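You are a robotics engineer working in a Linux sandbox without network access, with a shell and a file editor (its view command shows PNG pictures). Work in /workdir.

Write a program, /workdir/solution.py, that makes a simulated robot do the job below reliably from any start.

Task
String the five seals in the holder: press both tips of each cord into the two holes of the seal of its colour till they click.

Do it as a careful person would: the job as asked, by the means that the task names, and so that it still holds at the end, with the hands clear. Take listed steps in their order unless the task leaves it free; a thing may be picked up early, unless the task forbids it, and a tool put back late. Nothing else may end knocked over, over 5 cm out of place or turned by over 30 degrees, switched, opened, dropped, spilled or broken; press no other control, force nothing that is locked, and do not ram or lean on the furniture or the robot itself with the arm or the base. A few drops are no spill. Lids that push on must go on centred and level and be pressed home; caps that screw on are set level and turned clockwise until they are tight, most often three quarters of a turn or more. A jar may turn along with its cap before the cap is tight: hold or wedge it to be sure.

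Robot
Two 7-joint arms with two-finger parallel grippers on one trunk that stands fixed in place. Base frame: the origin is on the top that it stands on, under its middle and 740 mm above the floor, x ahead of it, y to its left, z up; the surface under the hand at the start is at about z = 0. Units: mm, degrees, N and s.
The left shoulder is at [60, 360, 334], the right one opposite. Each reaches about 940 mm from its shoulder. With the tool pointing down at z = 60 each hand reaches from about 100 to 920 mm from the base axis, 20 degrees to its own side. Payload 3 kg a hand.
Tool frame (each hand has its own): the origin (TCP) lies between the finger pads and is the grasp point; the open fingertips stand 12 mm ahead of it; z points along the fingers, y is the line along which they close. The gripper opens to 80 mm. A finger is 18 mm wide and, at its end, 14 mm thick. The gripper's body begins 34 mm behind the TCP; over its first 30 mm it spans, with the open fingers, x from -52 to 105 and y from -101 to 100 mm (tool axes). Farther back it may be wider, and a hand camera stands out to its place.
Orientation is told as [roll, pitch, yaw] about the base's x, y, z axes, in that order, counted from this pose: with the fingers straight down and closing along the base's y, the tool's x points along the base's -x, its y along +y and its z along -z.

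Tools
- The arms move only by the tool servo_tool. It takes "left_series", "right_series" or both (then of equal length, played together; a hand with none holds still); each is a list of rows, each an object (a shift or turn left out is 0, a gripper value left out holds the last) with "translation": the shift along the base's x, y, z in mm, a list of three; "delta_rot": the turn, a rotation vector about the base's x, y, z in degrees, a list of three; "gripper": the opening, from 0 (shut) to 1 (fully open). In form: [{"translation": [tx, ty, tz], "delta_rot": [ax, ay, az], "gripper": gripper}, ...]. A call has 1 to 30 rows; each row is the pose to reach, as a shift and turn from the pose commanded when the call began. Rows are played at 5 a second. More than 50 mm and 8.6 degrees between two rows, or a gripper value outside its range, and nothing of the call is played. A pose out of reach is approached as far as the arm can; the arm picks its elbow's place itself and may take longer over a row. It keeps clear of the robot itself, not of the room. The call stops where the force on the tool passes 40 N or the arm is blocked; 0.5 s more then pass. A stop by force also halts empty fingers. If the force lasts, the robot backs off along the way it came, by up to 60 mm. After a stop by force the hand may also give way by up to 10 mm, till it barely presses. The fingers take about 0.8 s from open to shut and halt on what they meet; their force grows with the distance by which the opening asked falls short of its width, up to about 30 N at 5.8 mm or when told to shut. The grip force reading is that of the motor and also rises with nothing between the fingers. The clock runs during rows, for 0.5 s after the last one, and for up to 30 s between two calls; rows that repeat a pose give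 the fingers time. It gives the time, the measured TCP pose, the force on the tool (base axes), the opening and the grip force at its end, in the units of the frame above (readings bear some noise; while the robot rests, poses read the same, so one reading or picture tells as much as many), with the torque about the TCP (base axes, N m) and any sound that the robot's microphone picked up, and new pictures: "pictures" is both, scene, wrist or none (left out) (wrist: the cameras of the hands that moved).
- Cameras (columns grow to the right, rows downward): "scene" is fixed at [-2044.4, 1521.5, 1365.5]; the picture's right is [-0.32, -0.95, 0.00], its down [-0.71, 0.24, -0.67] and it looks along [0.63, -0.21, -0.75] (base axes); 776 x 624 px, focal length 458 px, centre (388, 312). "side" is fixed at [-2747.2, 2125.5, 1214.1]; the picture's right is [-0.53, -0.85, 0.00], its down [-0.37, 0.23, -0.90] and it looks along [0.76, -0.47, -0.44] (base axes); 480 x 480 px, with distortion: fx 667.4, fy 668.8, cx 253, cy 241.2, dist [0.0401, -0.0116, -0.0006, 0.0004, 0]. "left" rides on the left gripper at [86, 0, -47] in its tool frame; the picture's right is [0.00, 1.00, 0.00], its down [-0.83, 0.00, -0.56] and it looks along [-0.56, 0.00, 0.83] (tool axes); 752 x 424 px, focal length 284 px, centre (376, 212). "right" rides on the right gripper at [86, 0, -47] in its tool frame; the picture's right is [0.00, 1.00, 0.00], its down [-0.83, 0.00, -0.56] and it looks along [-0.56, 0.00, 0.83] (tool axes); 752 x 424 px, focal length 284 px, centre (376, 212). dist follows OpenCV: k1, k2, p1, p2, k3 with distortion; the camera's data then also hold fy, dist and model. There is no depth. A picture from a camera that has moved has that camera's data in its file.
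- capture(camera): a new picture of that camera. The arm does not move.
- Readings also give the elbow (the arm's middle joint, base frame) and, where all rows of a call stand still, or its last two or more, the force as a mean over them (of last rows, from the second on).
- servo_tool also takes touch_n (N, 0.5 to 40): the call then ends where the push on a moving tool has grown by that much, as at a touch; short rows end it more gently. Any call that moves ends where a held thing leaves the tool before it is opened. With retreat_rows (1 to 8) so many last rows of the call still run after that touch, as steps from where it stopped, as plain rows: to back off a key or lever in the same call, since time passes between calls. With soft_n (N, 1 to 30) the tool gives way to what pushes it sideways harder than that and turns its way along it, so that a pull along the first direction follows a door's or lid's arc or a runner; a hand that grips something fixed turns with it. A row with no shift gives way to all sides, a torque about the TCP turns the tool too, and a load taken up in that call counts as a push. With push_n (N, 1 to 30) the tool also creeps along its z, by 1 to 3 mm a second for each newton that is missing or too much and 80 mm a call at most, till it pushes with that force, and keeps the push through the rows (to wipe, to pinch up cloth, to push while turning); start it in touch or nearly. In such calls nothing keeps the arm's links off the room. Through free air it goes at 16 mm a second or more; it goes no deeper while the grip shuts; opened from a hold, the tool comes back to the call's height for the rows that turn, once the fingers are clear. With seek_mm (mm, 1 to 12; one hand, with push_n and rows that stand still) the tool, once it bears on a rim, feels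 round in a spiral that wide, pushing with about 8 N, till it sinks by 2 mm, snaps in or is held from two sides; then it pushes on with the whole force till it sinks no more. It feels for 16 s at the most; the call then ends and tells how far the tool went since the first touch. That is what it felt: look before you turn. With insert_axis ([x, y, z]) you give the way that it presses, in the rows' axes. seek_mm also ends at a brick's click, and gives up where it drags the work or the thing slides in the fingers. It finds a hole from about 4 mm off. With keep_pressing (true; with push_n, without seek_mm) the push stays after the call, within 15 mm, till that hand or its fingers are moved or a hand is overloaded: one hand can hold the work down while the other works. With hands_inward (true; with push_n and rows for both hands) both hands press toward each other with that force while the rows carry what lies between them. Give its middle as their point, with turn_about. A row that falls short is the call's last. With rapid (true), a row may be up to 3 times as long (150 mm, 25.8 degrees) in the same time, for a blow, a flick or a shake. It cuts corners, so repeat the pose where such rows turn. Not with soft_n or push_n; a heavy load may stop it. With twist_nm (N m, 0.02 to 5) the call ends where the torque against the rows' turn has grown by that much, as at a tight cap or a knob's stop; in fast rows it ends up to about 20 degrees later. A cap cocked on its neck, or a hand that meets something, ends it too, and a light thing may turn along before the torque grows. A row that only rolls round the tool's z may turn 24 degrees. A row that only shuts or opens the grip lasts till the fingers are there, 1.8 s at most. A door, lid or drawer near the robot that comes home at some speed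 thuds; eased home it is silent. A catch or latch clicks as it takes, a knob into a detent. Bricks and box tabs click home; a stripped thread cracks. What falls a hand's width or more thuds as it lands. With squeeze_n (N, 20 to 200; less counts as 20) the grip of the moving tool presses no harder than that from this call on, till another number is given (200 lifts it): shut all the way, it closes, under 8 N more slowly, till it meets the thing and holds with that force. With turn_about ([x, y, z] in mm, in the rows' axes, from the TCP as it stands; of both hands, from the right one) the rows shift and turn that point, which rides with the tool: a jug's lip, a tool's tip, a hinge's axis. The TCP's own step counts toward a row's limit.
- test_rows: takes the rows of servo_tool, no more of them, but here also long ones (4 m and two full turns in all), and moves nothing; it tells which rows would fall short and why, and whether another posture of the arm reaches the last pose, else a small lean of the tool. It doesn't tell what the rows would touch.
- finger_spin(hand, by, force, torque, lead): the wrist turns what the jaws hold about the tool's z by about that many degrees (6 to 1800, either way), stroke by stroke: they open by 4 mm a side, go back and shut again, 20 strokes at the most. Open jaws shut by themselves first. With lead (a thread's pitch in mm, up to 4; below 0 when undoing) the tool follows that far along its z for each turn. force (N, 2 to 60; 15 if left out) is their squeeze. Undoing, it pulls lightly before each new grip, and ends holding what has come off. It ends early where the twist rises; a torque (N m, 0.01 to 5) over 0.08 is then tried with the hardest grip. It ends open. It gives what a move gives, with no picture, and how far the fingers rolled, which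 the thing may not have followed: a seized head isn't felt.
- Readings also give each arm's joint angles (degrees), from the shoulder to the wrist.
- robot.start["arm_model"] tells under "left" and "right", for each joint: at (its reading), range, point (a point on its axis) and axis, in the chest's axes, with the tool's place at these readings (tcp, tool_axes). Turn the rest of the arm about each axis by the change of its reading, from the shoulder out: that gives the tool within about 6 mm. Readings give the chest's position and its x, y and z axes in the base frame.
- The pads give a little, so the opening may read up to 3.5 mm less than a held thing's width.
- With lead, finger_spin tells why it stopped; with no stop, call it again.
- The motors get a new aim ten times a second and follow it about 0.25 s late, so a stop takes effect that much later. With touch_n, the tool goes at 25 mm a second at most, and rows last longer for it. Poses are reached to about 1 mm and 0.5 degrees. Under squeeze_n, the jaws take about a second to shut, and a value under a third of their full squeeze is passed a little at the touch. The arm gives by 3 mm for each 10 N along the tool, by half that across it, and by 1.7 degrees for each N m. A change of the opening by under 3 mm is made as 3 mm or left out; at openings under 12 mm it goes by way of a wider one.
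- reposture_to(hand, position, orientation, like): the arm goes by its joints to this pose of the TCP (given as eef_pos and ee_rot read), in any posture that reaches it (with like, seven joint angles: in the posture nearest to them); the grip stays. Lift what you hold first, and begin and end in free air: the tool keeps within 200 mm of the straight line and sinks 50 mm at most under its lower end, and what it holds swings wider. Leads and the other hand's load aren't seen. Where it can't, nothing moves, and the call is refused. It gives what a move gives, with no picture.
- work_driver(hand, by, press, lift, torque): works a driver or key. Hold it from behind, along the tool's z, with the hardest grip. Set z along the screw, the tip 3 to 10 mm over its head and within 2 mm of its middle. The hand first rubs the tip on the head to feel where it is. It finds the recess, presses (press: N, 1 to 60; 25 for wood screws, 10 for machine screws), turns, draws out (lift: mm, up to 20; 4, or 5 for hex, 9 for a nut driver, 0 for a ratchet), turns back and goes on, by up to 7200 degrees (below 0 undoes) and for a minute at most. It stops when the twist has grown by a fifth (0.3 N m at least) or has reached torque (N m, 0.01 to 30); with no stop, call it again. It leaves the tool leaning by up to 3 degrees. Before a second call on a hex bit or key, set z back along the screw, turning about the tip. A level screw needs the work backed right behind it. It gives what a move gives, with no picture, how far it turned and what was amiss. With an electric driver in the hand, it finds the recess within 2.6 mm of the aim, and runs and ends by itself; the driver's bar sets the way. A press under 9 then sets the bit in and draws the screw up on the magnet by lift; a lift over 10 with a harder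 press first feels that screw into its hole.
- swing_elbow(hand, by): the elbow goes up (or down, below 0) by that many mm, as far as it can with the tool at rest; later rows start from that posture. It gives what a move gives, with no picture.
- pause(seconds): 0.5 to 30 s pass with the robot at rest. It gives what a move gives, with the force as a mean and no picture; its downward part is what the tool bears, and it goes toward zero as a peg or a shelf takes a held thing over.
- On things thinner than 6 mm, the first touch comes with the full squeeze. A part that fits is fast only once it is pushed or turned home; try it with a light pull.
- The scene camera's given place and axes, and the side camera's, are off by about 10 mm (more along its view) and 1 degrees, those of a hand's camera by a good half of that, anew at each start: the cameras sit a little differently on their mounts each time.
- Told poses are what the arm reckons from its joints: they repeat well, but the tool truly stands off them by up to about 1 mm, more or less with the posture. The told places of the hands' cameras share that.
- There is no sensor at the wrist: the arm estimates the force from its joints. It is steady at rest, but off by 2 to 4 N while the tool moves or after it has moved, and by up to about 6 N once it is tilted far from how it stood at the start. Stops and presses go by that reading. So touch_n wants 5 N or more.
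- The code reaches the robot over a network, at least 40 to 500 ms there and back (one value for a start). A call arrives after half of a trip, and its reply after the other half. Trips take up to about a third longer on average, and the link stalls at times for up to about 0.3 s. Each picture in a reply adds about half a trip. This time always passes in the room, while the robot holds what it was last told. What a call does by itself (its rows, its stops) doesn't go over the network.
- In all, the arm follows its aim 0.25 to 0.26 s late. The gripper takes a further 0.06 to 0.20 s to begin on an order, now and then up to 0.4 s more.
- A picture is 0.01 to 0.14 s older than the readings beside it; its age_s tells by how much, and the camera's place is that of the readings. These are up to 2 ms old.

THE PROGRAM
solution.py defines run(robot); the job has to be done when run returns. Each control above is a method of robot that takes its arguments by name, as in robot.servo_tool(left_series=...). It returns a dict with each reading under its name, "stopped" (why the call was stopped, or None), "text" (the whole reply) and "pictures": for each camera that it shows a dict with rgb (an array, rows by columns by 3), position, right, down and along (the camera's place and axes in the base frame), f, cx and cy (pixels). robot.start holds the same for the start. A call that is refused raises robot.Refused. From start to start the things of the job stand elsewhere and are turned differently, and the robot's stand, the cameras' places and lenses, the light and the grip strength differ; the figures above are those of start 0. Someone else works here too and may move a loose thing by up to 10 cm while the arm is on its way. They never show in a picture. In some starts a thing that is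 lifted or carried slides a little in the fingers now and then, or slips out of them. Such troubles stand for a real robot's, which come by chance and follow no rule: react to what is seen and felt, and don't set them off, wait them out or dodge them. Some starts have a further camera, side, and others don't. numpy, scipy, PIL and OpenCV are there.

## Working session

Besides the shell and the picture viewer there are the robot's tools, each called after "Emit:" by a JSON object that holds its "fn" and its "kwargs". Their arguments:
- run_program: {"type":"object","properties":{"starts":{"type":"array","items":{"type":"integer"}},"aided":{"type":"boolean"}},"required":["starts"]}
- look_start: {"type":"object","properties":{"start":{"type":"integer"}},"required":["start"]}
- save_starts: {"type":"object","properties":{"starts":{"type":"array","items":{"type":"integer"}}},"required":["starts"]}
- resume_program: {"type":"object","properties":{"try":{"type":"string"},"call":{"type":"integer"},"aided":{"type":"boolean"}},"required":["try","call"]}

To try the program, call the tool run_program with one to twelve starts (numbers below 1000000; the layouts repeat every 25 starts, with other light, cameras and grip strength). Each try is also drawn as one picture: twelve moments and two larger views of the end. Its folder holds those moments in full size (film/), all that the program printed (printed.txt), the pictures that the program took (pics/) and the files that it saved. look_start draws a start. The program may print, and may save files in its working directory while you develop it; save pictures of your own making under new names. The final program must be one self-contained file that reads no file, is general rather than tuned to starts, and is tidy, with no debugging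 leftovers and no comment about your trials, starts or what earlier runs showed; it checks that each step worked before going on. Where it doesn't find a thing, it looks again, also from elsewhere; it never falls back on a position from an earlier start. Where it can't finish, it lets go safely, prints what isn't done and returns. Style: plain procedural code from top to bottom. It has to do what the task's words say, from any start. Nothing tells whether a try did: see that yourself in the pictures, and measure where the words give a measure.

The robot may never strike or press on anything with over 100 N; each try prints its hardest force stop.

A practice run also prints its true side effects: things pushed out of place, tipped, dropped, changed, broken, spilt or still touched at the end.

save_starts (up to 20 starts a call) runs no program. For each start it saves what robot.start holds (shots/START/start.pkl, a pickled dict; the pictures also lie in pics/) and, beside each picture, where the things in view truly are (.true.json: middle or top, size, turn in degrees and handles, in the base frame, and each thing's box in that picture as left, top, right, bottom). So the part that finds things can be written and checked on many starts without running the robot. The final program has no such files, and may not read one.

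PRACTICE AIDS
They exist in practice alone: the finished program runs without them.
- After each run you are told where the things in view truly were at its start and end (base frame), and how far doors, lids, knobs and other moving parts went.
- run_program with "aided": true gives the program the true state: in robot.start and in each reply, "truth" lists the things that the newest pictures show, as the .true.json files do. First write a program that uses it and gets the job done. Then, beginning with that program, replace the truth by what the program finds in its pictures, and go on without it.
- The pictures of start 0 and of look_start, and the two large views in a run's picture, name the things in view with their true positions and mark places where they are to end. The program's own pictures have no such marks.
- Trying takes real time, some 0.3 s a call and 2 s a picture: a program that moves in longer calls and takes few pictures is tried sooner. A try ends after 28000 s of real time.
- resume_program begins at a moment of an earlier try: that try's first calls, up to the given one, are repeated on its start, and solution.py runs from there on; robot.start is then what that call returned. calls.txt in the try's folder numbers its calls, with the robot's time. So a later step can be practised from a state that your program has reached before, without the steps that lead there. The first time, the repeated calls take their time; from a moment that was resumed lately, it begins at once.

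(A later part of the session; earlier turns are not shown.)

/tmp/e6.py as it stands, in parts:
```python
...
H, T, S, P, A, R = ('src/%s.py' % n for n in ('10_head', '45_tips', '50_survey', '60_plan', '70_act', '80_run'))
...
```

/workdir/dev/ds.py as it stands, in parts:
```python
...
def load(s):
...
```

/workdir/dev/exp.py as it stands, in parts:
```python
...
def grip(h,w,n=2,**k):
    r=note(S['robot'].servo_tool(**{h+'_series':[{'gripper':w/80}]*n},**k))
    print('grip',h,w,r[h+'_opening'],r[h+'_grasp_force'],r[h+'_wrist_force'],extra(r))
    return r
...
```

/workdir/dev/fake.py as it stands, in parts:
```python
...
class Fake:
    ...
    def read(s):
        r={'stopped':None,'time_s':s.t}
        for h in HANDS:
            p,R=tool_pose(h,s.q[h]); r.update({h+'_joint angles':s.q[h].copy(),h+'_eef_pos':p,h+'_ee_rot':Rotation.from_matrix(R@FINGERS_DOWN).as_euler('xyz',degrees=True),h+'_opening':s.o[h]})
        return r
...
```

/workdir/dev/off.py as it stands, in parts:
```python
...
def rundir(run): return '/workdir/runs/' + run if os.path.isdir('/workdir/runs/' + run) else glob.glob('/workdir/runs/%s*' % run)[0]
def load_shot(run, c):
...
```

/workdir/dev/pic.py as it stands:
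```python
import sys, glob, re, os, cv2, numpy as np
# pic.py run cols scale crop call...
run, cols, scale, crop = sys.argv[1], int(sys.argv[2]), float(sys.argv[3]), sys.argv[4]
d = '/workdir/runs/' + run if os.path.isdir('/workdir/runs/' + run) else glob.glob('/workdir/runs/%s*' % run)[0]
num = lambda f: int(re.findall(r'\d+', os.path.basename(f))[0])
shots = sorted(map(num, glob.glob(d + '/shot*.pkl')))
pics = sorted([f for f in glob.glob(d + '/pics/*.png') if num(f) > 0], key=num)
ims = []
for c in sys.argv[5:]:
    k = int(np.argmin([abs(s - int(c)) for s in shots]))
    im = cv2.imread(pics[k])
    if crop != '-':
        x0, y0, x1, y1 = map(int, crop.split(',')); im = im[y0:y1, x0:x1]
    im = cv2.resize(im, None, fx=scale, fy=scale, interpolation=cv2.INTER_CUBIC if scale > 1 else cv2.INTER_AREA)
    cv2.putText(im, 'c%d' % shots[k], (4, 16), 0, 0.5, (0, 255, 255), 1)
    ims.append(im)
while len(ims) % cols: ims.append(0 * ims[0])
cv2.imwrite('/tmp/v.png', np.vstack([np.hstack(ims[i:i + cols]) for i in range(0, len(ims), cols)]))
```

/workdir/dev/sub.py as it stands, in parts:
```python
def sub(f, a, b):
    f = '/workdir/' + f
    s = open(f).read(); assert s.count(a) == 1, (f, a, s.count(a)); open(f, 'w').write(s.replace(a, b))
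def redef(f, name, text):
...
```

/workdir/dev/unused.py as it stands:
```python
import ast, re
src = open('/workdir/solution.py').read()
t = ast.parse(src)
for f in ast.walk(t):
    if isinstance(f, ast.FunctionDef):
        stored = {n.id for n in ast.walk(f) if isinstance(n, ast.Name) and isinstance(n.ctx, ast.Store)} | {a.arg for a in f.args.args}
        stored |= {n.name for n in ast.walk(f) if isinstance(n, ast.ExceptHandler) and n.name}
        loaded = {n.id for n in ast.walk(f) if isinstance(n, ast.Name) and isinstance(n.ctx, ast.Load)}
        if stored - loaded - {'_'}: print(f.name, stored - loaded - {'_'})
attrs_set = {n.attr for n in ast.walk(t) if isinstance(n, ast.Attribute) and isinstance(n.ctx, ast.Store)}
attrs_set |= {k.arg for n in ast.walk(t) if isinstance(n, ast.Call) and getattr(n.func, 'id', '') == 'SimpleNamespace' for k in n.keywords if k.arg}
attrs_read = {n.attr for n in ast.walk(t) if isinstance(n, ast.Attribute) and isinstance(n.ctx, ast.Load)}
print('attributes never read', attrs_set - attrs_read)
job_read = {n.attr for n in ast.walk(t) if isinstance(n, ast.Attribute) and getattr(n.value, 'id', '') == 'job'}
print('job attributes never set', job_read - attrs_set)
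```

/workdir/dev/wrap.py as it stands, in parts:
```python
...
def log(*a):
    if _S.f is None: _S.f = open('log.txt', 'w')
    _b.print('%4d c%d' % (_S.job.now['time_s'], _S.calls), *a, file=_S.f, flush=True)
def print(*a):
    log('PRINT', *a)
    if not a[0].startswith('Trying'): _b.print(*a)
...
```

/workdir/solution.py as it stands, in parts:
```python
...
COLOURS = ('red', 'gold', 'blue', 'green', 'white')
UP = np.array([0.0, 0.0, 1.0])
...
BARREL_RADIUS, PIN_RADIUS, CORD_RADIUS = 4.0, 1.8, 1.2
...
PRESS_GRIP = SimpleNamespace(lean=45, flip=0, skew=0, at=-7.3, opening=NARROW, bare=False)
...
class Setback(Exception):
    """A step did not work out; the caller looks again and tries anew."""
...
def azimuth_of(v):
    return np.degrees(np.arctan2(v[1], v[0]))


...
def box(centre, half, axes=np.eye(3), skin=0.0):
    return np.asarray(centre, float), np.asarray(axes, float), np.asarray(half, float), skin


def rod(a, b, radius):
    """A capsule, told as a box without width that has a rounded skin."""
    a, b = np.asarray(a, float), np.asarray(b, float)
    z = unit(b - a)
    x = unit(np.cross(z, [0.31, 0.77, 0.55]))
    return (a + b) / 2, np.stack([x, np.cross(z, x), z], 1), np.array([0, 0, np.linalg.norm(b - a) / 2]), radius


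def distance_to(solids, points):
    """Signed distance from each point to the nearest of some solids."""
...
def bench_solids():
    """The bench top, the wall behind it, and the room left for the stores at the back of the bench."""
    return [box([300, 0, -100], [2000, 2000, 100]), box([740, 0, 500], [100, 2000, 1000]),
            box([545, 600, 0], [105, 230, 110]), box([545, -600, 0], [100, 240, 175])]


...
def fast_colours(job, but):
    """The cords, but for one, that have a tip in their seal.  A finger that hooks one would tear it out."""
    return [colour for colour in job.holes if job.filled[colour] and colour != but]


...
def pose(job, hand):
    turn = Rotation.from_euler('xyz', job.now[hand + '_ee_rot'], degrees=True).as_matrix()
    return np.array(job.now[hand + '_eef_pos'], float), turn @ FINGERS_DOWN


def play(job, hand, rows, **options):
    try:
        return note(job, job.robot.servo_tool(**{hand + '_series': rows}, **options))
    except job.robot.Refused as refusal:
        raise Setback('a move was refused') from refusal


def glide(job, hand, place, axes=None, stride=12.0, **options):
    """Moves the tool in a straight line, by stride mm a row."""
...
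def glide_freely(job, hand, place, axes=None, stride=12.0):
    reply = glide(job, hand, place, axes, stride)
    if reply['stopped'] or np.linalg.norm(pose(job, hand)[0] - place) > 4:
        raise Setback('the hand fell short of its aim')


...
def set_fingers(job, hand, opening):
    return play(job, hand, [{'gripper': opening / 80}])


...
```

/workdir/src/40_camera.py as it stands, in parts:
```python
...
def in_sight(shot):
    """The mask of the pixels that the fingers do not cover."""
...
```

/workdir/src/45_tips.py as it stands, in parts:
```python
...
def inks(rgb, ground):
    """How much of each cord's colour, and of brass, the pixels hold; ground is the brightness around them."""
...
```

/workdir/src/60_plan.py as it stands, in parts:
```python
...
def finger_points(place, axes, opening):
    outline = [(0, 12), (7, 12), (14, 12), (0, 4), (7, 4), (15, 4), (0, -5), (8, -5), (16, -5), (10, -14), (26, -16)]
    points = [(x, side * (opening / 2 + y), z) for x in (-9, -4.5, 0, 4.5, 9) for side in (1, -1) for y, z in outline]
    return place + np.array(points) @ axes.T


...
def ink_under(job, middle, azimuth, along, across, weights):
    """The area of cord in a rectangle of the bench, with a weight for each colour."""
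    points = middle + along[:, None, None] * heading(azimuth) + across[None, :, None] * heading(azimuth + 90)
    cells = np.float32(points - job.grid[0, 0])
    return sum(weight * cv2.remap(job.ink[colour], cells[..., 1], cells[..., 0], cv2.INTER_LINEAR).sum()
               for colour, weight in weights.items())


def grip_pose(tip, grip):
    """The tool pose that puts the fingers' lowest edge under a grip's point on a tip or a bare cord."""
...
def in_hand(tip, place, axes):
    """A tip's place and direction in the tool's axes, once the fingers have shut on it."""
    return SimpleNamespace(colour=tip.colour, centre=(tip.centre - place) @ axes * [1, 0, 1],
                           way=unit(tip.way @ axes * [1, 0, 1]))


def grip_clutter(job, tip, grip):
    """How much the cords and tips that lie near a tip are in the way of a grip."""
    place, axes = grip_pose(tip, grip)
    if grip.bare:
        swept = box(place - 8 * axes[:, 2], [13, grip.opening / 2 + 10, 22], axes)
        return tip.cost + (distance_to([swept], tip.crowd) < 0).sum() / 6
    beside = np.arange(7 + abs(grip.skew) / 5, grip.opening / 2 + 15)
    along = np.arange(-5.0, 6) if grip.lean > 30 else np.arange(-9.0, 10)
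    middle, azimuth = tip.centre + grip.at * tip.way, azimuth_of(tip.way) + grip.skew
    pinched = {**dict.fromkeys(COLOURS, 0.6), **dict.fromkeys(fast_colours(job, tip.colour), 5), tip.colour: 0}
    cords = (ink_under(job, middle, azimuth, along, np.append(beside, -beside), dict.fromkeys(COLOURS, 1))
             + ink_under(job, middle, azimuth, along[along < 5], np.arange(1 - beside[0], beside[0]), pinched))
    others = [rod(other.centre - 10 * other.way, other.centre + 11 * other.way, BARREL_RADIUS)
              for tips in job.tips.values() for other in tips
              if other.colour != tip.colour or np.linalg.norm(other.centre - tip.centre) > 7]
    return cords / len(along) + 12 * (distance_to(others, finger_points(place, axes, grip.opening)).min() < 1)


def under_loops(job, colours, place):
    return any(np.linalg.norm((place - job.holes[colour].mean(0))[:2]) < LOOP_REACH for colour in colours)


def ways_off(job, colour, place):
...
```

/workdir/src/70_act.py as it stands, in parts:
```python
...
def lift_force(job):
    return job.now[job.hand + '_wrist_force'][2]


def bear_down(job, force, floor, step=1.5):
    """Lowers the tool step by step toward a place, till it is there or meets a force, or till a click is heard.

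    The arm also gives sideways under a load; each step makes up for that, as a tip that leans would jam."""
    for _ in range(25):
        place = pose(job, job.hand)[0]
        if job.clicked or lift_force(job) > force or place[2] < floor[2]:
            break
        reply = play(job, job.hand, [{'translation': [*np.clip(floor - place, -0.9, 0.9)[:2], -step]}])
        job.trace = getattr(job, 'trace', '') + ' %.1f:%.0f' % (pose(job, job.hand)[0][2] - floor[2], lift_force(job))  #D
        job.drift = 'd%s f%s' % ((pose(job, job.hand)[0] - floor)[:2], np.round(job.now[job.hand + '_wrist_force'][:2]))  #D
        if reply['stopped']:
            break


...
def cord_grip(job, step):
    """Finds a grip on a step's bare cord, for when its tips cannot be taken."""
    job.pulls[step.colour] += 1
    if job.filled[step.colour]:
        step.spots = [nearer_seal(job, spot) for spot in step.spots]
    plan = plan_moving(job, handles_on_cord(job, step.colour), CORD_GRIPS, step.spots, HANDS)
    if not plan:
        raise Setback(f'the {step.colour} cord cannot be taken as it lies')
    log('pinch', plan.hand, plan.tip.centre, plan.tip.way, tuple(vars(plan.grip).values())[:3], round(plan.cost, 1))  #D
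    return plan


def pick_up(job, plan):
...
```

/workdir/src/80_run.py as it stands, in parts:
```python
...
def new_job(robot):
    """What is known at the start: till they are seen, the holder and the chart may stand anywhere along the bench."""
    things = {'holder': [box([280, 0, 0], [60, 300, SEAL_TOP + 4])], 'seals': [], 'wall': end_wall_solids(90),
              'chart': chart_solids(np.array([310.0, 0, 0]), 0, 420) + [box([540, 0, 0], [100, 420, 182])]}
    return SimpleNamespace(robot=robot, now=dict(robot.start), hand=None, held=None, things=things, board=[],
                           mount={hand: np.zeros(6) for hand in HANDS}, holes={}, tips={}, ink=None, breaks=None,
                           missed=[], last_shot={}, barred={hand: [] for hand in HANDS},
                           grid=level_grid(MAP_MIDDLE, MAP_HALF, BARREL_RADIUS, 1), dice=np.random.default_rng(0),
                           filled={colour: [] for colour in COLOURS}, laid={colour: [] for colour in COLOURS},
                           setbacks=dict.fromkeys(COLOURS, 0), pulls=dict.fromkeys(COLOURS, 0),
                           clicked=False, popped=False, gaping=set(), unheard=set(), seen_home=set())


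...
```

```bash
cd /workdir && awk '{c=substr($2,2)+0; if ((c>=820&&c<=1260)) print}' runs/031_start713/log.txt | grep -v " open \| views " | cut -c1-230
```

```text
1062 c823 fit [131.4 113.6   4.3] 180 0 T-me [-0.4 -0.6 -0.3] yaw 89.0 tilt 90
1071 c831 gripped -0.2 [ 0.5  0.9 -0.6] 6.6  2.8:-0 2.1:1 1.6:2 1.6:6
1073 c834 held 0.0 0.5 brass 1.00 T-me [ 0.2 -0.4 -0.5] yaw 89.0 tilt 90
1073 c834 press 1 40 47
1085 c843 held -0.25 0.0 brass 1.00 T-me [-0.7  0.2 -0.1] yaw -121.0 tilt 0
1088 c846 holes [270.6  29.8  54.1] 0.2 [[271.0, 30.0, 31.0]]
1088 c846 above 0 0 [270.7  40.2  54.1] T-me [-0.4 -0.1 -0.6] yaw -120.0 tilt 1
1093 c852 probe -0  4.4:-0 3.2:1 1.8:4 1.2:6 -0.0:7
1094 c855 HEARD snap
1095 c855 pushed True d[ 0.2 -0.1] f[1. 0.]  6.0:9 4.9:11 3.5:10
1102 c860 drawn 81
1111 c866 survey 0 go(107,17,-160)(186,37,50)
1111 c866 STEP gold move right [186.9  37.4   4. ] (20, 0, -25) 5.2
1124 c876 fit [186.7  38.9   5.5] 47 -4 T-me [ 0.3  0.1 -1.5] yaw -42.0 tilt 90
1126 c877 sideways [-20.   -0.1  45. ]
1132 c881 gripped 1.1 [-0.5 -0.3  1.2] 6.6 
1134 c884 lay [131.4 109.5   4. ] -180 0.0 0.0 False
1152 c897 survey 0 go(397,59,20)(326,90,59)
1152 c897 STEP gold move right [397.8  59.    4. ] (40, 0, -25) 6.0
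1162 c904 fit [408.3  75.7   4.6] -119 4 T-me [-0.3 -0.7 -0.6] yaw -30.0 tilt 90
1162 c904 PRINT Trying again: the gold tip cannot be taken as it lies.
1172 c912 survey 1 go(408,75,-120)(369,23,-109)
1172 c912 STEP gold pull 16
1202 c930 fit [369.7  23.4   3.7] -114 2 T-me [ 0.3 -0.4  0.3] yaw -25.0 tilt 90
1202 c930 stretches 5 [([382.0, 51.0, 4.0], 1.8), ([385.0, 60.0, 2.0], 2.6), ([388.0, 70.0, 2.0], 3.7), ([391.0, 82.0, 1.0], 4.9), ([393.0, 90.0, 1.0], 5.6), ([418.0, 93.0, 4.0], 7.2), ([403.0, 93.0, 38.0], 9.1)]
1202 c930 pinch right [382.5  50.7   4. ] [-0.3 -0.9  0.1] (25, 0, 55) 11.1
1215 c938 high 3.520742199893906  5.3:2 5.2:3 5.3:8
1215 c938 PRINT Trying again: something lies under the fingers.
1227 c948 survey 1 go(411,77,-140)(369,23,-109)
1227 c948 STEP gold pull 20
1259 c969 fit [411.1  76.6   4. ] -138 1 T-me [-0.1 -0.6  0. ] yaw -48.0 tilt 90
1259 c969 stretches 5 [([433.0, 94.0, 7.0], 1.8), ([438.0, 100.0, 8.0], 2.6), ([393.0, 88.0, 2.0], 3.1), ([394.0, 100.0, 1.0], 3.2), ([391.0, 81.0, 2.0], 3.3), ([441.0, 106.0, 12.0], 3.4), ([390.0, 73.0, 2.0], 3.6), ([394.0, 111.0
1259 c969 pinch right [394.2 110.6   1. ] [-0. -1. -0.] (-25, 180, 30) 10.4
1280 c980 gripped -0.3 [1.3 0.9 0.3] 0.0  2.3:2 1.5:3 1.5:7
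1282 c983 lay [105.3 139.4   4. ] -180 0.6 355.0 True
1299 c992 top 354
1312 c1001 survey 1 go(371,24,-109)(410,76,-140)
1312 c1001 STEP gold pull 24
1343 c1021 fit [410.7  76.7   4. ] -138 0 T-me [ 0.3 -0.7  0. ] yaw -48.0 tilt 90
1343 c1021 stretches 5 [([435.0, 97.0, 8.0], 2.2), ([439.0, 103.0, 8.0], 2.9), ([391.0, 92.0, 1.0], 3.1), ([390.0, 83.0, 2.0], 3.3), ([393.0, 101.0, 2.0], 3.4), ([442.0, 110.0, 8.0], 3.6), ([393.0, 110.0, 2.0], 3.9), ([387.0, 71.0
1343 c1021 pinch right [391.2 126.8   2.5] [-0. -1. -0.] (25, 0, 30) 11.2
1359 c1030 gripped -0.3 [-0.6  0.6 -0.4] 0.0  1.5:3 1.5:4
1362 c1033 lay [131.5  79.5   4. ] -180 0.0 355.0 True
1376 c1040 top 351
1386 c1049 survey 1 go(372,27,-109)(410,76,-140)
1386 c1049 STEP gold pull 28
1416 c1067 fit [371.9  26.3   3.2] -106 1 T-me [ 0.1 -0.3  0.8] yaw -17.0 tilt 90
1416 c1067 stretches 5 [([382.0, 58.0, 4.0], 2.0), ([385.0, 65.0, 2.0], 2.8), ([388.0, 74.0, 2.0], 3.7), ([391.0, 85.0, 1.0], 4.7), ([392.0, 92.0, 1.0], 5.5), ([394.0, 97.0, 7.0], 6.3), ([427.0, 91.0, 6.0], 7.4), ([433.0, 95.0, 7.
1416 c1067 pinch right [381.8  57.6   4. ] [-0.3 -1.  -0. ] (25, 0, 55) 12.3
1429 c1075 high 6.120742199893904  8.4:4 8.1:3 7.9:5
1429 c1075 PRINT Trying again: something lies under the fingers.
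1441 c1085 survey 1 go(412,76,-140)(372,27,-109)
1441 c1085 STEP gold pull 32
1473 c1106 fit [411.9  77.3   3.8] -138 1 T-me [ 0.1 -0.3  0.2] yaw -47.0 tilt 90
1473 c1106 stretches 5 [([436.0, 98.0, 8.0], 2.2), ([439.0, 104.0, 12.0], 3.0), ([392.0, 91.0, 1.0], 3.1), ([394.0, 98.0, 1.0], 3.2), ([391.0, 83.0, 1.0], 3.3), ([442.0, 110.0, 8.0], 3.4), ([395.0, 109.0, 1.0], 3.6), ([388.0, 73.0
1473 c1106 pinch right [395.1 108.7   1. ] [-0. -1. -0.] (25, 0, 30) 9.2
1487 c1114 gripped -0.4 [-0.1  0.8  0.6] 0.0  1.6:2 1.4:5
1489 c1117 lay [131.3 139.5   4. ] -180 0.0 355.0 True
1503 c1124 top 350
1513 c1133 survey 1 go(373,30,-109)(411,77,-140)
1513 c1133 STEP gold pull 36
1543 c1151 fit [373.2  29.4   3.9] -107 1 T-me [-0.2 -0.4  0.1] yaw -18.0 tilt 90
1543 c1151 stretches 5 [([383.0, 59.0, 4.0], 1.9), ([385.0, 65.0, 8.0], 2.8), ([388.0, 71.0, 2.0], 3.1), ([391.0, 79.0, 2.0], 3.9), ([392.0, 86.0, 1.0], 4.6), ([395.0, 98.0, 1.0], 5.8), ([433.0, 95.0, 7.0], 7.9), ([436.0, 100.0, 1
1543 c1151 pinch right [383.1  59.2   4. ] [-0.3 -1.  -0. ] (25, 0, 55) 12.6
1557 c1159 high 5.420742199893905  7.4:4 7.4:4 7.2:7
1557 c1159 PRINT Trying again: something lies under the fingers.
1568 c1169 survey 1 go(413,78,-140)(373,29,-109)
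1568 c1169 STEP gold pull 40
1600 c1190 fit [413.4  77.7   4.1] -137 0 T-me [-0.4 -0.7 -0.1] yaw -47.0 tilt 90
1600 c1190 stretches 5 [([434.0, 97.0, 8.0], 1.8), ([438.0, 103.0, 8.0], 2.5), ([395.0, 95.0, 1.0], 3.1), ([393.0, 88.0, 2.0], 3.2), ([396.0, 103.0, 1.0], 3.2), ([441.0, 110.0, 8.0], 3.3), ([390.0, 79.0, 2.0], 3.6), ([396.0, 112.0
1600 c1190 pinch right [393.2 126.6   2.5] [ 0.2 -1.  -0. ] (25, 0, 30) 11.2
1617 c1200 gripped -0.4 [ 0.5  0.6 -0.4] 0.0  1.6:0 1.5:2 1.4:5
1619 c1203 lay [118.2 169.5   4. ] -180 0.1 355.0 True
1633 c1210 top 350
1641 c1216 survey 0 go(178,156,-120)(151,143,-19)
1641 c1216 STEP gold move right [151.9 143.3   4. ] (20, 0, 0) 4.4
1652 c1224 fit [153.1 143.5   4.3] -18 -2 T-me [ 0.9  0.5 -0.3] yaw -108.0 tilt 90
1658 c1228 gripped 1.4 [0.3 1.1 1.5] 6.6 
1659 c1229 lay [118.6  49.5   4. ] 155 0.6 0.0 False
1677 c1241 survey 0 go(181,149,180)(118,49,160)
1677 c1241 STEP gold press right [118.2  49.4   4. ] (45, 0, 0) 0
1685 c1248 fit [118.6  50.5   4.3] 157 0 T-me [-0.6 -0.5 -0.3] yaw 67.0 tilt 90
1694 c1257 gripped -0.4 [ 0.3 -0.7 -0.5] 6.8  3.5:0 2.4:0 1.5:-1 1.4:3 1.4:7
1696 c1260 held -0.25 0.25 brass 1.00 T-me [ 0.2 -0.6  1.2] yaw 65.0 tilt 90
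1696 c1260 press 1 -33 34
```

```bash
cd /workdir && python3 dev/pic.py 031_start713 4 1.3 230,90,560,330 890 912 948 1001 1049 1085 1133 1169
```

```text
(no output)
```

View /tmp/v.png

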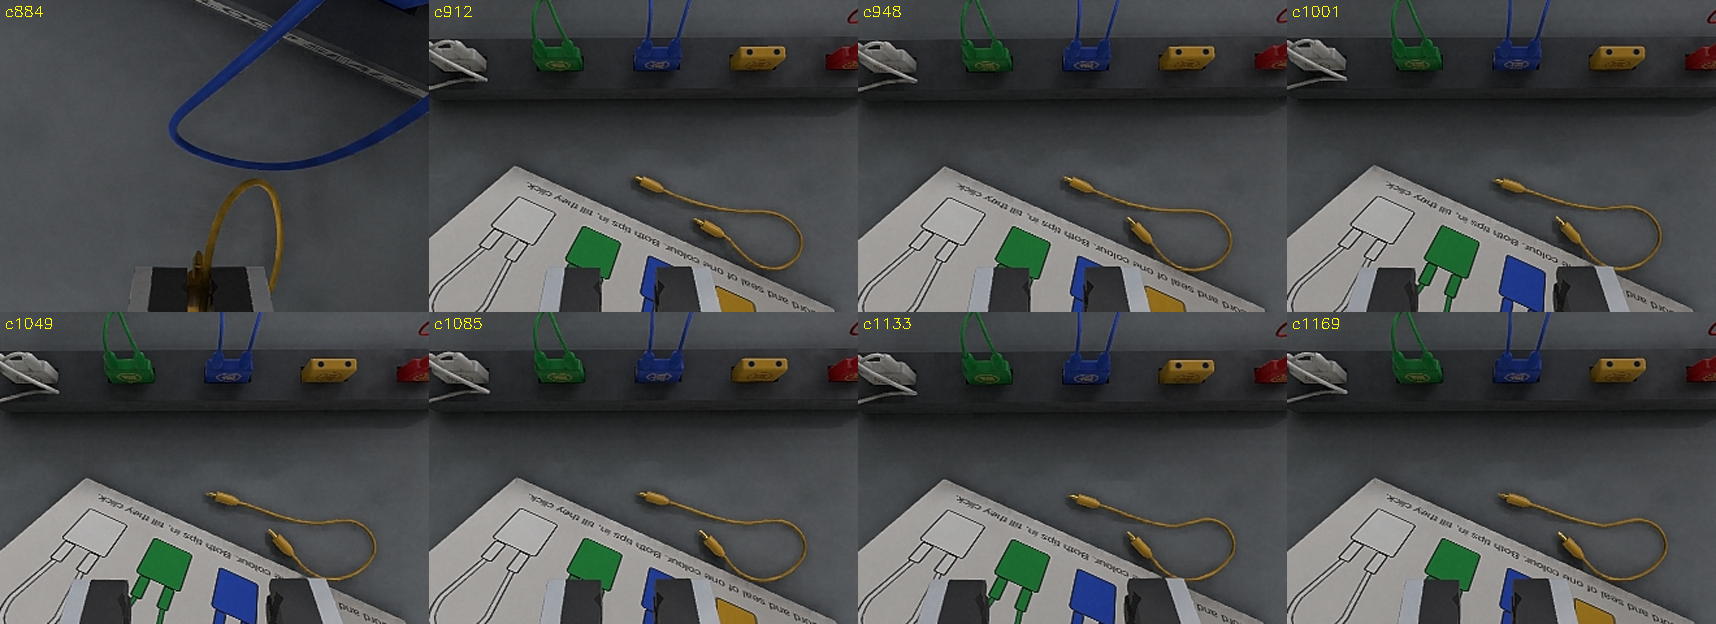

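```bash
cd /workdir && cat > dev/pinches.py <<'E'
import sys, glob, re, os, cv2, numpy as np
num = lambda f: int(re.findall(r'\d+', os.path.basename(f))[0])
items = []
for f in sorted(glob.glob('/workdir/runs/0*/log.txt')):
    d = os.path.dirname(f)
    if d[-12:-9] < sys.argv[1] or not d[-12:-9].isdigit(): continue
    L = open(f).read().split('\n')
    shots = sorted(map(num, glob.glob(d + '/shot*.pkl')))
    pics = sorted([p for p in glob.glob(d + '/pics/*.png') if num(p) > 0], key=num)
    for i, l in enumerate(L):
        if ' pinch ' in l:
            g = next((x for x in L[i + 1:i + 4] if ' gripped ' in x), None)
            if not g: continue
            c = int(g.split()[1][1:]); k = next(k for k, s in enumerate(shots) if s > c)
            centre = re.findall(r'\[(.*?)\]', l)[0].split(); grip = re.findall(r'\((.*?)\)', l)[0]
            im = cv2.imread(pics[k])[170:380, 276:476].copy()
            for n, t in enumerate(('%s c%d' % (d[-3:], c), 'z%s (%s)' % (centre[2], grip.replace(' ', '')), 'h%s o%s' % (g.split()[3], g.split(']')[1].split()[0]))):
                cv2.putText(im, t, (2, 12 + 14 * n), 0, 0.45, (0, 255, 255), 1)
            items.append((float(centre[2]), im))
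ims = [im for _, im in sorted(items, key=lambda x: x[0])]
print(len(ims))
while len(ims) % 8: ims.append(0 * ims[0])
cv2.imwrite('/tmp/v.png', np.vstack([np.hstack(ims[i:i + 8]) for i in range(0, len(ims), 8)]))
E
python3 dev/pinches.py 022
```

```text
25
```

View /tmp/v.png

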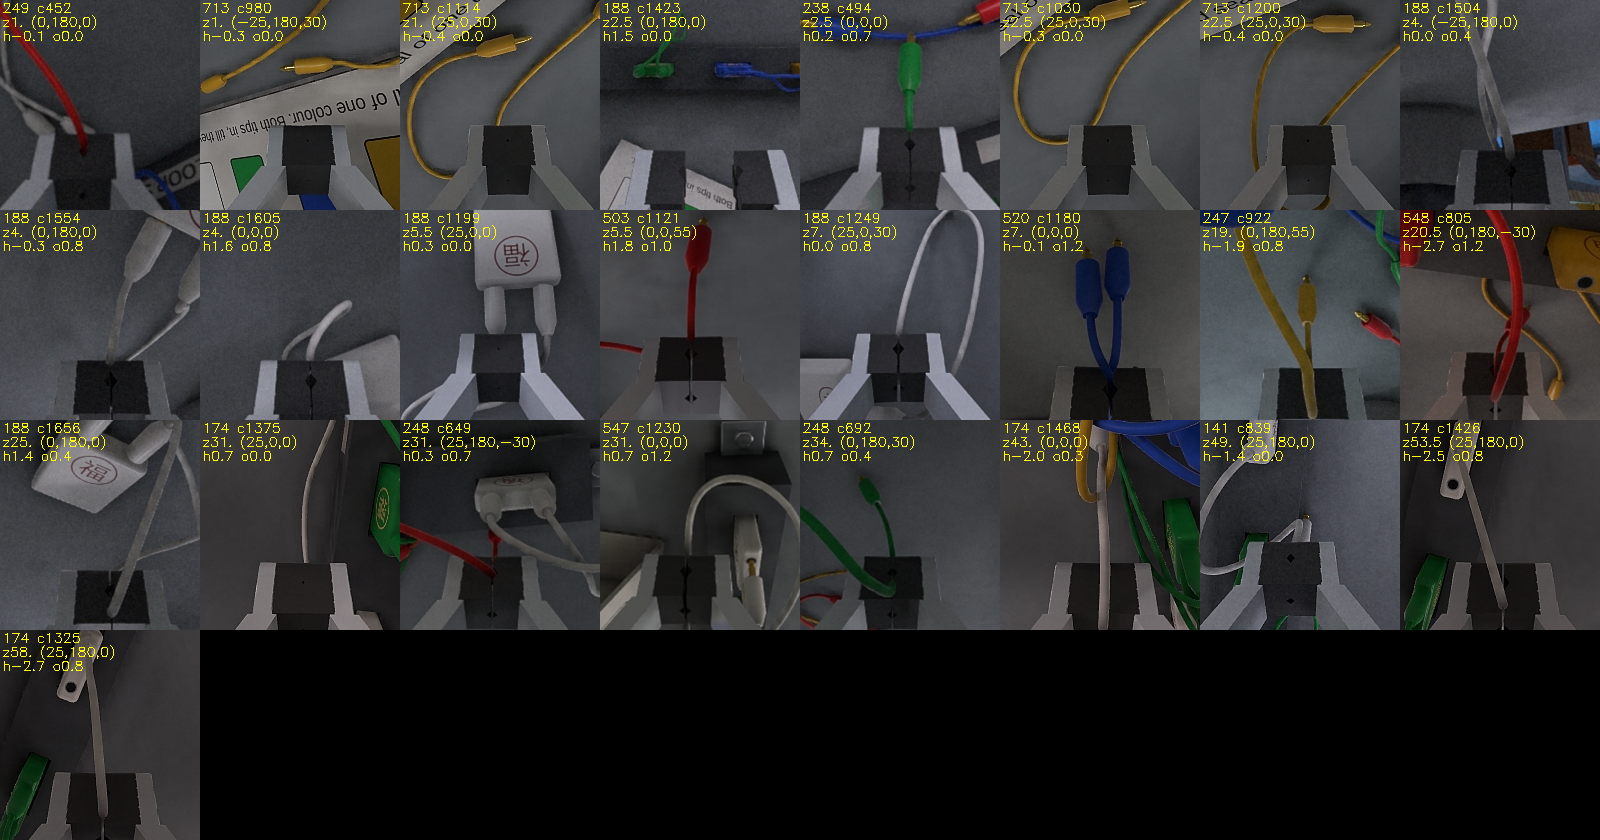

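```bash
cd /workdir && ls runs/031_start713/shot*.pkl | sed 's/.*shot//; s/.pkl//' | sort -n | awk '$1>860 && $1<915' | tr '\n' ' '; python3 dev/pic.py 031_start713 3 0.75 - 866 876 884 897 901 904
```

```text
862 866 873 876 884 897 901 904 909 912 
```

View /tmp/v.png

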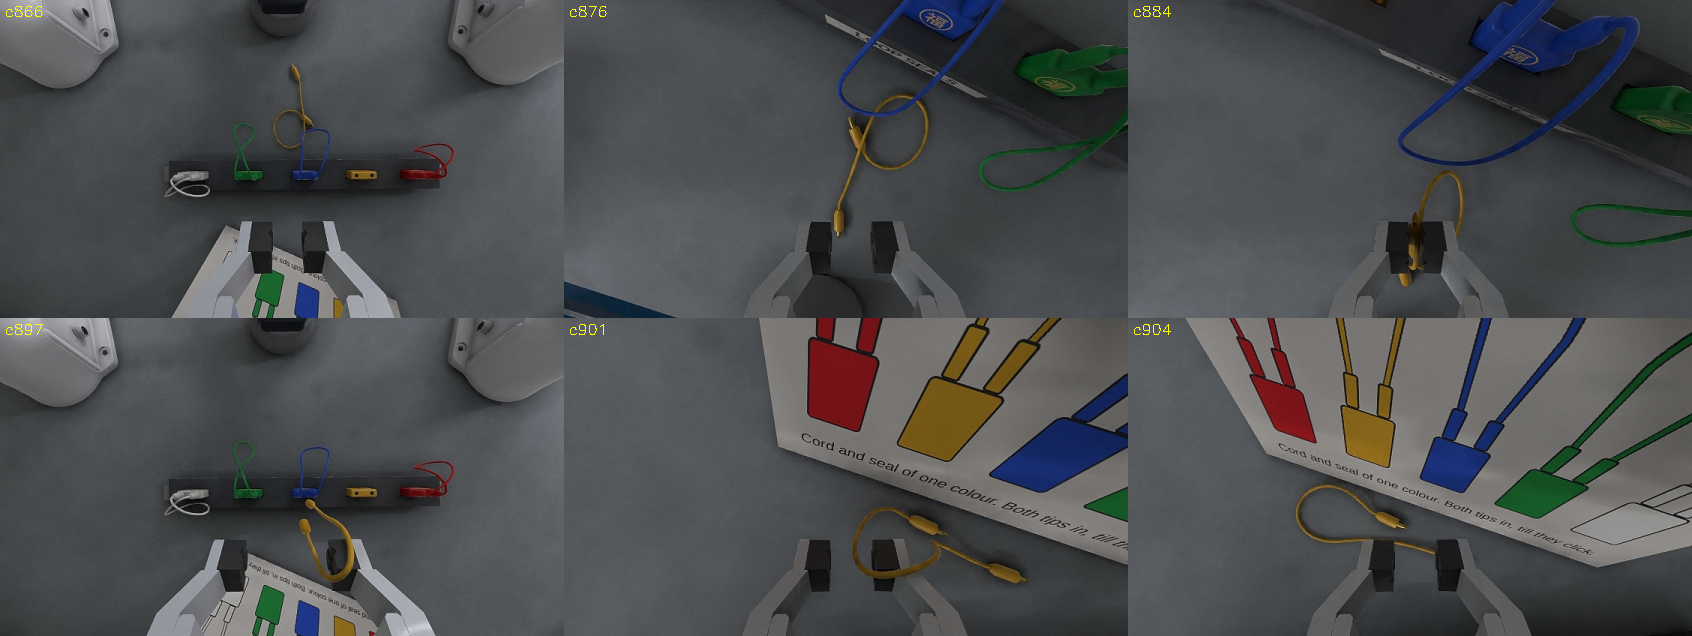

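```bash
cd /workdir && python3 - <<'E'
import glob, re
# surveys right after a laying that show a tip behind the holder's front
for f in sorted(glob.glob('runs/0*/log.txt')):
    if f[5:8] < '022': continue
    L = open(f).read().split('\n'); last = None
    for l in L:
        if ' lay ' in l: last = l
        if ' survey ' in l:
            xs = [int(x) for x in re.findall(r'\((-?\d+),', l)]
            if last and xs and max(xs) > 262: print(f[5:17], last[5:70], '|', l[5:100])
            last = None
E
python3 - <<'E'
import pickle, numpy as np
for c in (866, 897):
    s = pickle.load(open('/workdir/runs/031_start713/shot%d.pkl' % c, 'rb')); print(s['place'].round(), s['axes'].round(2).tolist(), [(t['name'], t['centre']) for t in s['truth'] if 'gold cord' in t['name']])
E
```

```text
028_start547 c363 lay [ 131.2 -179.2    4. ] -180 0.0 0 False | c378 survey 0 re(154,-52,29)(132,-18,40) go(134,179,29)(114,213,29) bl(123,-147,0)(118,-105,0) 
031_start713 c884 lay [131.4 109.5   4. ] -180 0.0 0.0 False | c897 survey 0 go(397,59,20)(326,90,59)
031_start713 c983 lay [105.3 139.4   4. ] -180 0.6 355.0 True | c1001 survey 1 go(371,24,-109)(410,76,-140)
031_start713 c1033 lay [131.5  79.5   4. ] -180 0.0 355.0 True | c1049 survey 1 go(372,27,-109)(410,76,-140)
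031_start713 c1117 lay [131.3 139.5   4. ] -180 0.0 355.0 True | c1133 survey 1 go(373,30,-109)(411,77,-140)
[288.   0. 249.] [[-0.83, -0.0, -0.56], [0.0, 1.0, -0.0], [0.56, -0.0, -0.83]] [('gold cord', [186.0, 15.0, 4.0]), ('gold cord tip', [187.0, 39.0, 4.0]), ('gold cord tip', [108.0, 19.0, 4.0])]
[288.   0. 249.] [[-0.83, 0.0, -0.56], [0.0, 1.0, -0.0], [0.56, -0.0, -0.83]] [('gold cord', [281.0, 23.0, 203.0]), ('gold cord tip', [276.0, 28.0, 114.0]), ('gold cord tip', [290.0, 17.0, 158.0])]
```

```bash
cd /workdir && cp -r src /tmp/src031 && python3 - <<'E'
exec(open('dev/sub.py').read())
sub('src/70_act.py', '''        place = pose(job, job.hand)[0]
        if job.clicked or lift_force(job) > force or place[2] < floor[2]:
            break
        reply = play(job, job.hand, [{'translation': [*np.clip(floor - place, -0.9, 0.9)[:2], -step]}])
''', '''        rest = floor - pose(job, job.hand)[0]
        if job.clicked or lift_force(job) > force or rest[2] > -0.25:
            break
        reply = play(job, job.hand, [{'translation': np.clip(rest, [-0.9, -0.9, -step], 0.9).tolist()}])
''')
redef('src/70_act.py', 'shut_on', '''
def set_down(job, plan):
    """Lowers the open fingers round a tip; tells how much higher than reckoned they found the bench under it.

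    A tip for pressing is gripped as low as can be.  Each hand feels for the bench once and then keeps just
    off it, as fingers that shut on the bench scrape and jolt."""
    hand, for_pressing = plan.hand, plan.grip is PRESS_GRIP
    on_bench = for_pressing and finger_points(plan.place, plan.axes, 0)[:, 2].min() < 0.5
    if plan.lift[:2].any():
        log('sideways', plan.lift)  #D
        glide_freely(job, hand, plan.place + plan.lift * [1, 1, 0] + 14 * UP, plan.axes)
    glide_freely(job, hand, plan.place + 14 * UP, plan.axes)
    glide(job, hand, plan.place + (2.5 if for_pressing else 0.8) * UP, plan.axes, stride=2, touch_n=8)
    if for_pressing or plan.grip.bare:
        job.clicked = False
        floor = job.bench[hand] + 0.5 if on_bench and hand in job.bench else -2.0
        bear_down(job, lift_force(job) + 3, plan.place + floor * UP, 1.0)
    high = pose(job, hand)[0][2] - plan.place[2]
    under_tip = plan.tip.centre[2] - finger_points(*pose(job, hand), 0)[:, 2].min()
    job.high = '%.1f' % high + (' gap %.2f' % (high - job.bench[hand]) if on_bench and hand in job.bench else '')  #D
    if high > 2.0 and (for_pressing or under_tip < 0.5):
        log('high', high, vars(job).pop('trace', ''))  #D
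        raise Setback('something lies under the fingers')
    if on_bench and -1.2 < high < 0.3:
        job.bench.setdefault(hand, high)
    return job.bench.get(hand, 0.0) if on_bench else 0.0


def shut_on(job, plan):
    """Sets the fingers down on both sides of a tip and shuts them; job.held then tells how it sits in them."""
    hand, tip = plan.hand, plan.tip
    bench = set_down(job, plan)
    set_fingers(job, hand, 0)
    log('gripped', job.high, pose(job, hand)[0] - plan.place, job.now[hand + '_opening'], vars(job).pop('trace', ''))  #D
    if not plan.grip.bare and not BARREL_RADIUS < job.now[hand + '_opening'] < 2 * BARREL_RADIUS + 3:
        raise Setback(f'the fingers missed the {tip.colour} tip')
    place, axes = pose(job, hand)
    job.held = in_hand(tip, place - bench * UP, axes)
    job.held.grip = plan.grip
''')
sub('src/80_run.py', "missed=[], last_shot={},", "missed=[], last_shot={}, bench={},")
sub('src/70_act.py', '''round(plan.cost, 1))  #D
    return plan
''', '''round(plan.cost, 1))  #D
    job.missed.append((plan.tip.centre, plan.grip))
    return plan
''')
sub('src/70_act.py', '''"""Finds a grip on a step's bare cord, for when its tips cannot be taken."""''',
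    '''"""Finds a grip on a step's bare cord, for when its tips cannot be taken.

    The fingers cannot feel so thin a thing: if the cord still lies there afterwards, the grip has missed."""''')
redef('src/60_plan.py', 'grip_clutter', '''
def grip_clutter(job, tip, grip):
    """How much the cords and tips that lie near a tip are in the way of a grip.

    A bare cord that lies flat is best taken with upright fingers: leaning ones catch it only with their corners."""
    place, axes = grip_pose(tip, grip)
    others = [rod(other.centre - 10 * other.way, other.centre + 11 * other.way, BARREL_RADIUS)
              for tips in job.tips.values() for other in tips
              if other.colour != tip.colour or np.linalg.norm(other.centre - tip.centre) > 7]
    on_tips = 12 * (distance_to(others, finger_points(place, axes, grip.opening)).min() < 1)
    if grip.bare:
        swept = box(place - 8 * axes[:, 2], [13, grip.opening / 2 + 10, 22], axes)
        by_corners = grip.lean != 0 and distance_to(bench_solids() + job.things['holder'], tip.centre) < 3
        return tip.cost + on_tips + 5 * by_corners + (distance_to([swept], tip.crowd) < 0).sum() / 6
    beside = np.arange(7 + abs(grip.skew) / 5, grip.opening / 2 + 15)
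    along = np.arange(-5.0, 6) if grip.lean > 30 else np.arange(-9.0, 10)
    middle, azimuth = tip.centre + grip.at * tip.way, azimuth_of(tip.way) + grip.skew
    pinched = {**dict.fromkeys(COLOURS, 0.6), **dict.fromkeys(fast_colours(job, tip.colour), 5), tip.colour: 0}
    cords = (ink_under(job, middle, azimuth, along, np.append(beside, -beside), dict.fromkeys(COLOURS, 1))
             + ink_under(job, middle, azimuth, along[along < 5], np.arange(1 - beside[0], beside[0]), pinched))
    return cords / len(along) + on_tips
''')
E
dev/build.sh final && python3 dev/unused.py && awk 'length>120' solution.py; dev/build.sh; cat dev/off.py
```

```text
1956 solution.py
attributes never read set()
job attributes never set set()
2052 solution.py
import sys, glob, pickle, re, os
sys.path.insert(0, '/workdir')
import numpy as np
src = ''.join(open(f).read() for f in sorted(glob.glob('/workdir/src/*.py')))
exec(compile(src, '/workdir/solution.py', 'exec'))
np.set_printoptions(precision=1, suppress=True, linewidth=200, legacy='1.25')
def log(*a): print(*a)
def truth(*a): return ''
def watch(*a): pass
num = lambda f: int(re.findall(r'\d+', os.path.basename(f))[0])
def rundir(run): return '/workdir/runs/' + run if os.path.isdir('/workdir/runs/' + run) else glob.glob('/workdir/runs/%s*' % run)[0]
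def load_shot(run, c):
    d = rundir(run)
    shots = sorted(map(num, glob.glob(d + '/shot*.pkl')))
    pics = sorted([f for f in glob.glob(d + '/pics/*.png') if num(f) > 0], key=num)
    k = int(np.argmin([abs(s - c) for s in shots]))
    s = pickle.load(open(d + '/shot%03d.pkl' % shots[k], 'rb'))
    rgb = cv2.imread(pics[k])[..., ::-1]
    shot = new_shot(dict(rgb=rgb, f=s['f'], cx=s['middle'][0] + .5, cy=s['middle'][1] + .5), s['place'], s['axes'], s['opening'], s['mount'])
    shot.truth, shot.hand, shot.raw, shot.q = s['truth'], s['hand'], rgb, s.get('q')
    shot.held = s.get('held')
    return shot
def load_job(run, c):
    d = rundir(run)
    n = max(k for k in map(num, glob.glob(d + '/job*.pkl')) if k <= c)
    job = SimpleNamespace(**pickle.load(open(d + '/job%03d.pkl' % n, 'rb')))
    job.popped = False; place_holder(job)
    job.grid = level_grid(MAP_MIDDLE, MAP_HALF, BARREL_RADIUS, 1)
    m = min(k for k in map(num, glob.glob(d + '/shot*.pkl')) if k > n)
    shot = load_shot(run, m)
    job.pulls = dict.fromkeys(COLOURS, 0); job.barred = {h: [] for h in HANDS}; job.last_shot = dict.fromkeys(HANDS, shot); job.missed = [m for m in job.missed if len(m) == 2]
    found, job.ink = tips_in(job, shot, COLOURS, job.grid)
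    job.breaks = {c: breaks_in(job.ink[c]) for c in COLOURS}
    job.tips = {c: [t for t in found[c] if t.score > 1.15][:2 - len(job.filled[c])] for c in COLOURS}
    return job
def worst(way, q):
    m = shortfalls(way, q, 0)
    B = arm_balls(15); nb = len(B)
    for qq, r in zip(q, m):
        k = r.argmax()
        print(qq.round(), tool_pose(way.hand, qq)[0].round(), round(r[k], 1), B[k] if k < nb else 'joint %d' % (k - nb + 1) if k < nb + 7 else 'fence %d' % (k - nb - 7))
```

```bash
cd /workdir && cat > /tmp/t.py <<'E'
exec(open('/workdir/dev/off.py').read())
from multiprocessing import Pool
def one(d):
    run = os.path.basename(d); out = []
    L = open(d + '/log.txt').read().split('\n')
    for l in L:
        if ' open ' in l:
            c = int(l.split()[1][1:]); s = load_shot(run, c)
            mask = cv2.erode(1 - in_sight(s), np.ones((9, 9), np.uint8)) > 0
            px = s.rgb[mask]; ink = inks(px, 1)
            col = {k: float((ink[k] * (px.max(1) > 0.5)).sum()) for k in COLOURS[:4]}
            high = [(t['name'], t['centre']) for t in s.truth if ' cord' in t['name'] and 'cone' not in t['name'] and t['centre'][2] > 110]
            out.append((max(col.values()), max(col, key=col.get), run, c, round(s.opening), high))
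    return out
with Pool(4) as p: R = sum(p.map(one, [d for d in sorted(glob.glob('/workdir/runs/0*')) if os.path.basename(d)[:3] >= '020' and os.path.exists(d + '/log.txt') and glob.glob(d + '/shot*')]), [])
R.sort(key=lambda r: -r[0]); print(len(R))
for r in R[:8]: print(r)
print('hanging', [r for r in R if r[5]])
E
timeout 550 python3 /tmp/t.py
```

```text
3076
(1346.338134765625, 'red', '020_start1', 407, 15, [])
(1332.99462890625, 'red', '020_start1', 35, 15, [])
(1329.6021728515625, 'red', '021_start1', 357, 15, [])
(1328.4222412109375, 'red', '021_start1', 613, 15, [])
(1324.15771484375, 'red', '020_start1', 806, 14, [])
(1323.077392578125, 'red', '021_start1', 970, 15, [])
(1320.2744140625, 'red', '020_start1', 595, 14, [])
(1318.4066162109375, 'red', '020_start1', 511, 14, [])
hanging [(856.2260131835938, 'red', '027_start248', 560, 40, [('red cord', [282.0, -27.0, 201.0]), ('red cord tip', [302.0, -20.0, 178.0])]), (666.9500732421875, 'gold', '031_start713', 897, 40, [('gold cord', [281.0, 23.0, 203.0]), ('gold cord tip', [276.0, 28.0, 114.0]), ('gold cord tip', [290.0, 17.0, 158.0])]), (596.3856201171875, 'green', '021_start0', 1019, 40, [('white cord', [286.0, -26.0, 205.0]), ('white cord tip', [299.0, -28.0, 119.0]), ('white cord tip', [271.0, -31.0, 155.0])])]
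```

```bash
cd /workdir && cat > /tmp/t.py <<'E'
exec(open('/workdir/dev/off.py').read())
rows = []
for run, c in (('027_start248', 560), ('031_start713', 897), ('021_start0', 1019)):
    shots = sorted(map(num, glob.glob(rundir(run) + '/shot*.pkl'))); k = shots.index(c); ims = []
    for n in shots[k - 1:k + 3]:
        s = load_shot(run, n); im = np.ascontiguousarray(s.raw[..., ::-1])
        if n == c: cv2.drawContours(im, cv2.findContours(1 - in_sight(s), cv2.RETR_LIST, cv2.CHAIN_APPROX_NONE)[0], -1, (255, 0, 255), 1)
        im = im[100:424, 176:576].copy(); cv2.putText(im, '%s c%d' % (run[-3:], n), (4, 16), 0, 0.5, (0, 255, 255), 1); ims.append(im)
    rows.append(np.hstack(ims))
cv2.imwrite('/tmp/v.png', np.vstack(rows))
E
python3 /tmp/t.py; awk '{c=substr($2,2)+0; if ((c>=525&&c<=700)) print}' runs/027_start248/log.txt | grep "STEP\|PRINT\| lay \|HEARD\|survey" | cut -c1-130; echo;  awk '{c=substr($2,2)+0; if ((c>=980&&c<=1150)) print}' runs/021_start0/log.txt | grep "STEP\|PRINT\| lay \|HEARD\|survey" | cut -c1-130
```

```text
 738 c532 survey 0 re(116,212,130)(166,67,-19)
 738 c532 STEP red move right [166.   67.2   4. ] (0, 0, 0) 5.7
 760 c547 lay [131.4 150.2   4. ] -180 0.0 False False
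 789 c569 survey 3 re
 789 c569 STEP green press right [118.  60.   4.] (45, 0, 0) 0
 836 c613 HEARD snap
 853 c624 survey 0 gr(132,11,-170)
 853 c624 STEP red pull 16
 895 c652 lay [131.4 150.2   4. ] -180 0.5 True True
 920 c666 survey 0 re(184,109,150)(154,155,-30)
 920 c666 STEP green pull 16
 967 c695 lay [158.  -22.6  34. ] -169 0.0 True False

1493 c1003 lay [ 106.3 -130.2    4. ] -180 0.8 True False
1536 c1028 survey 3 wh(242,-132,180)
1536 c1028 STEP white pull 32
1562 c1043 PRINT Trying again: the white cord cannot be taken as it lies.
1571 c1049 survey 0 wh(237,-117,-69)(225,-127,90)
1571 c1049 STEP white pull 36
1626 c1076 lay [119.1 -70.2   4. ] -180 1.0 True False
1654 c1090 survey 0 wh(119,-63,10)(158,-130,-40)
1654 c1090 STEP white move right [120.  -63.5   4. ] (20, 180, 0) 4.3
1675 c1103 lay [ 106.4 -160.2    4. ] -155 1.8 False False
1701 c1119 survey 0 wh(105,-160,-149)(157,-130,-40)
1701 c1119 STEP white press right [ 105.8 -160.     4. ] (45, 0, 0) 0
```

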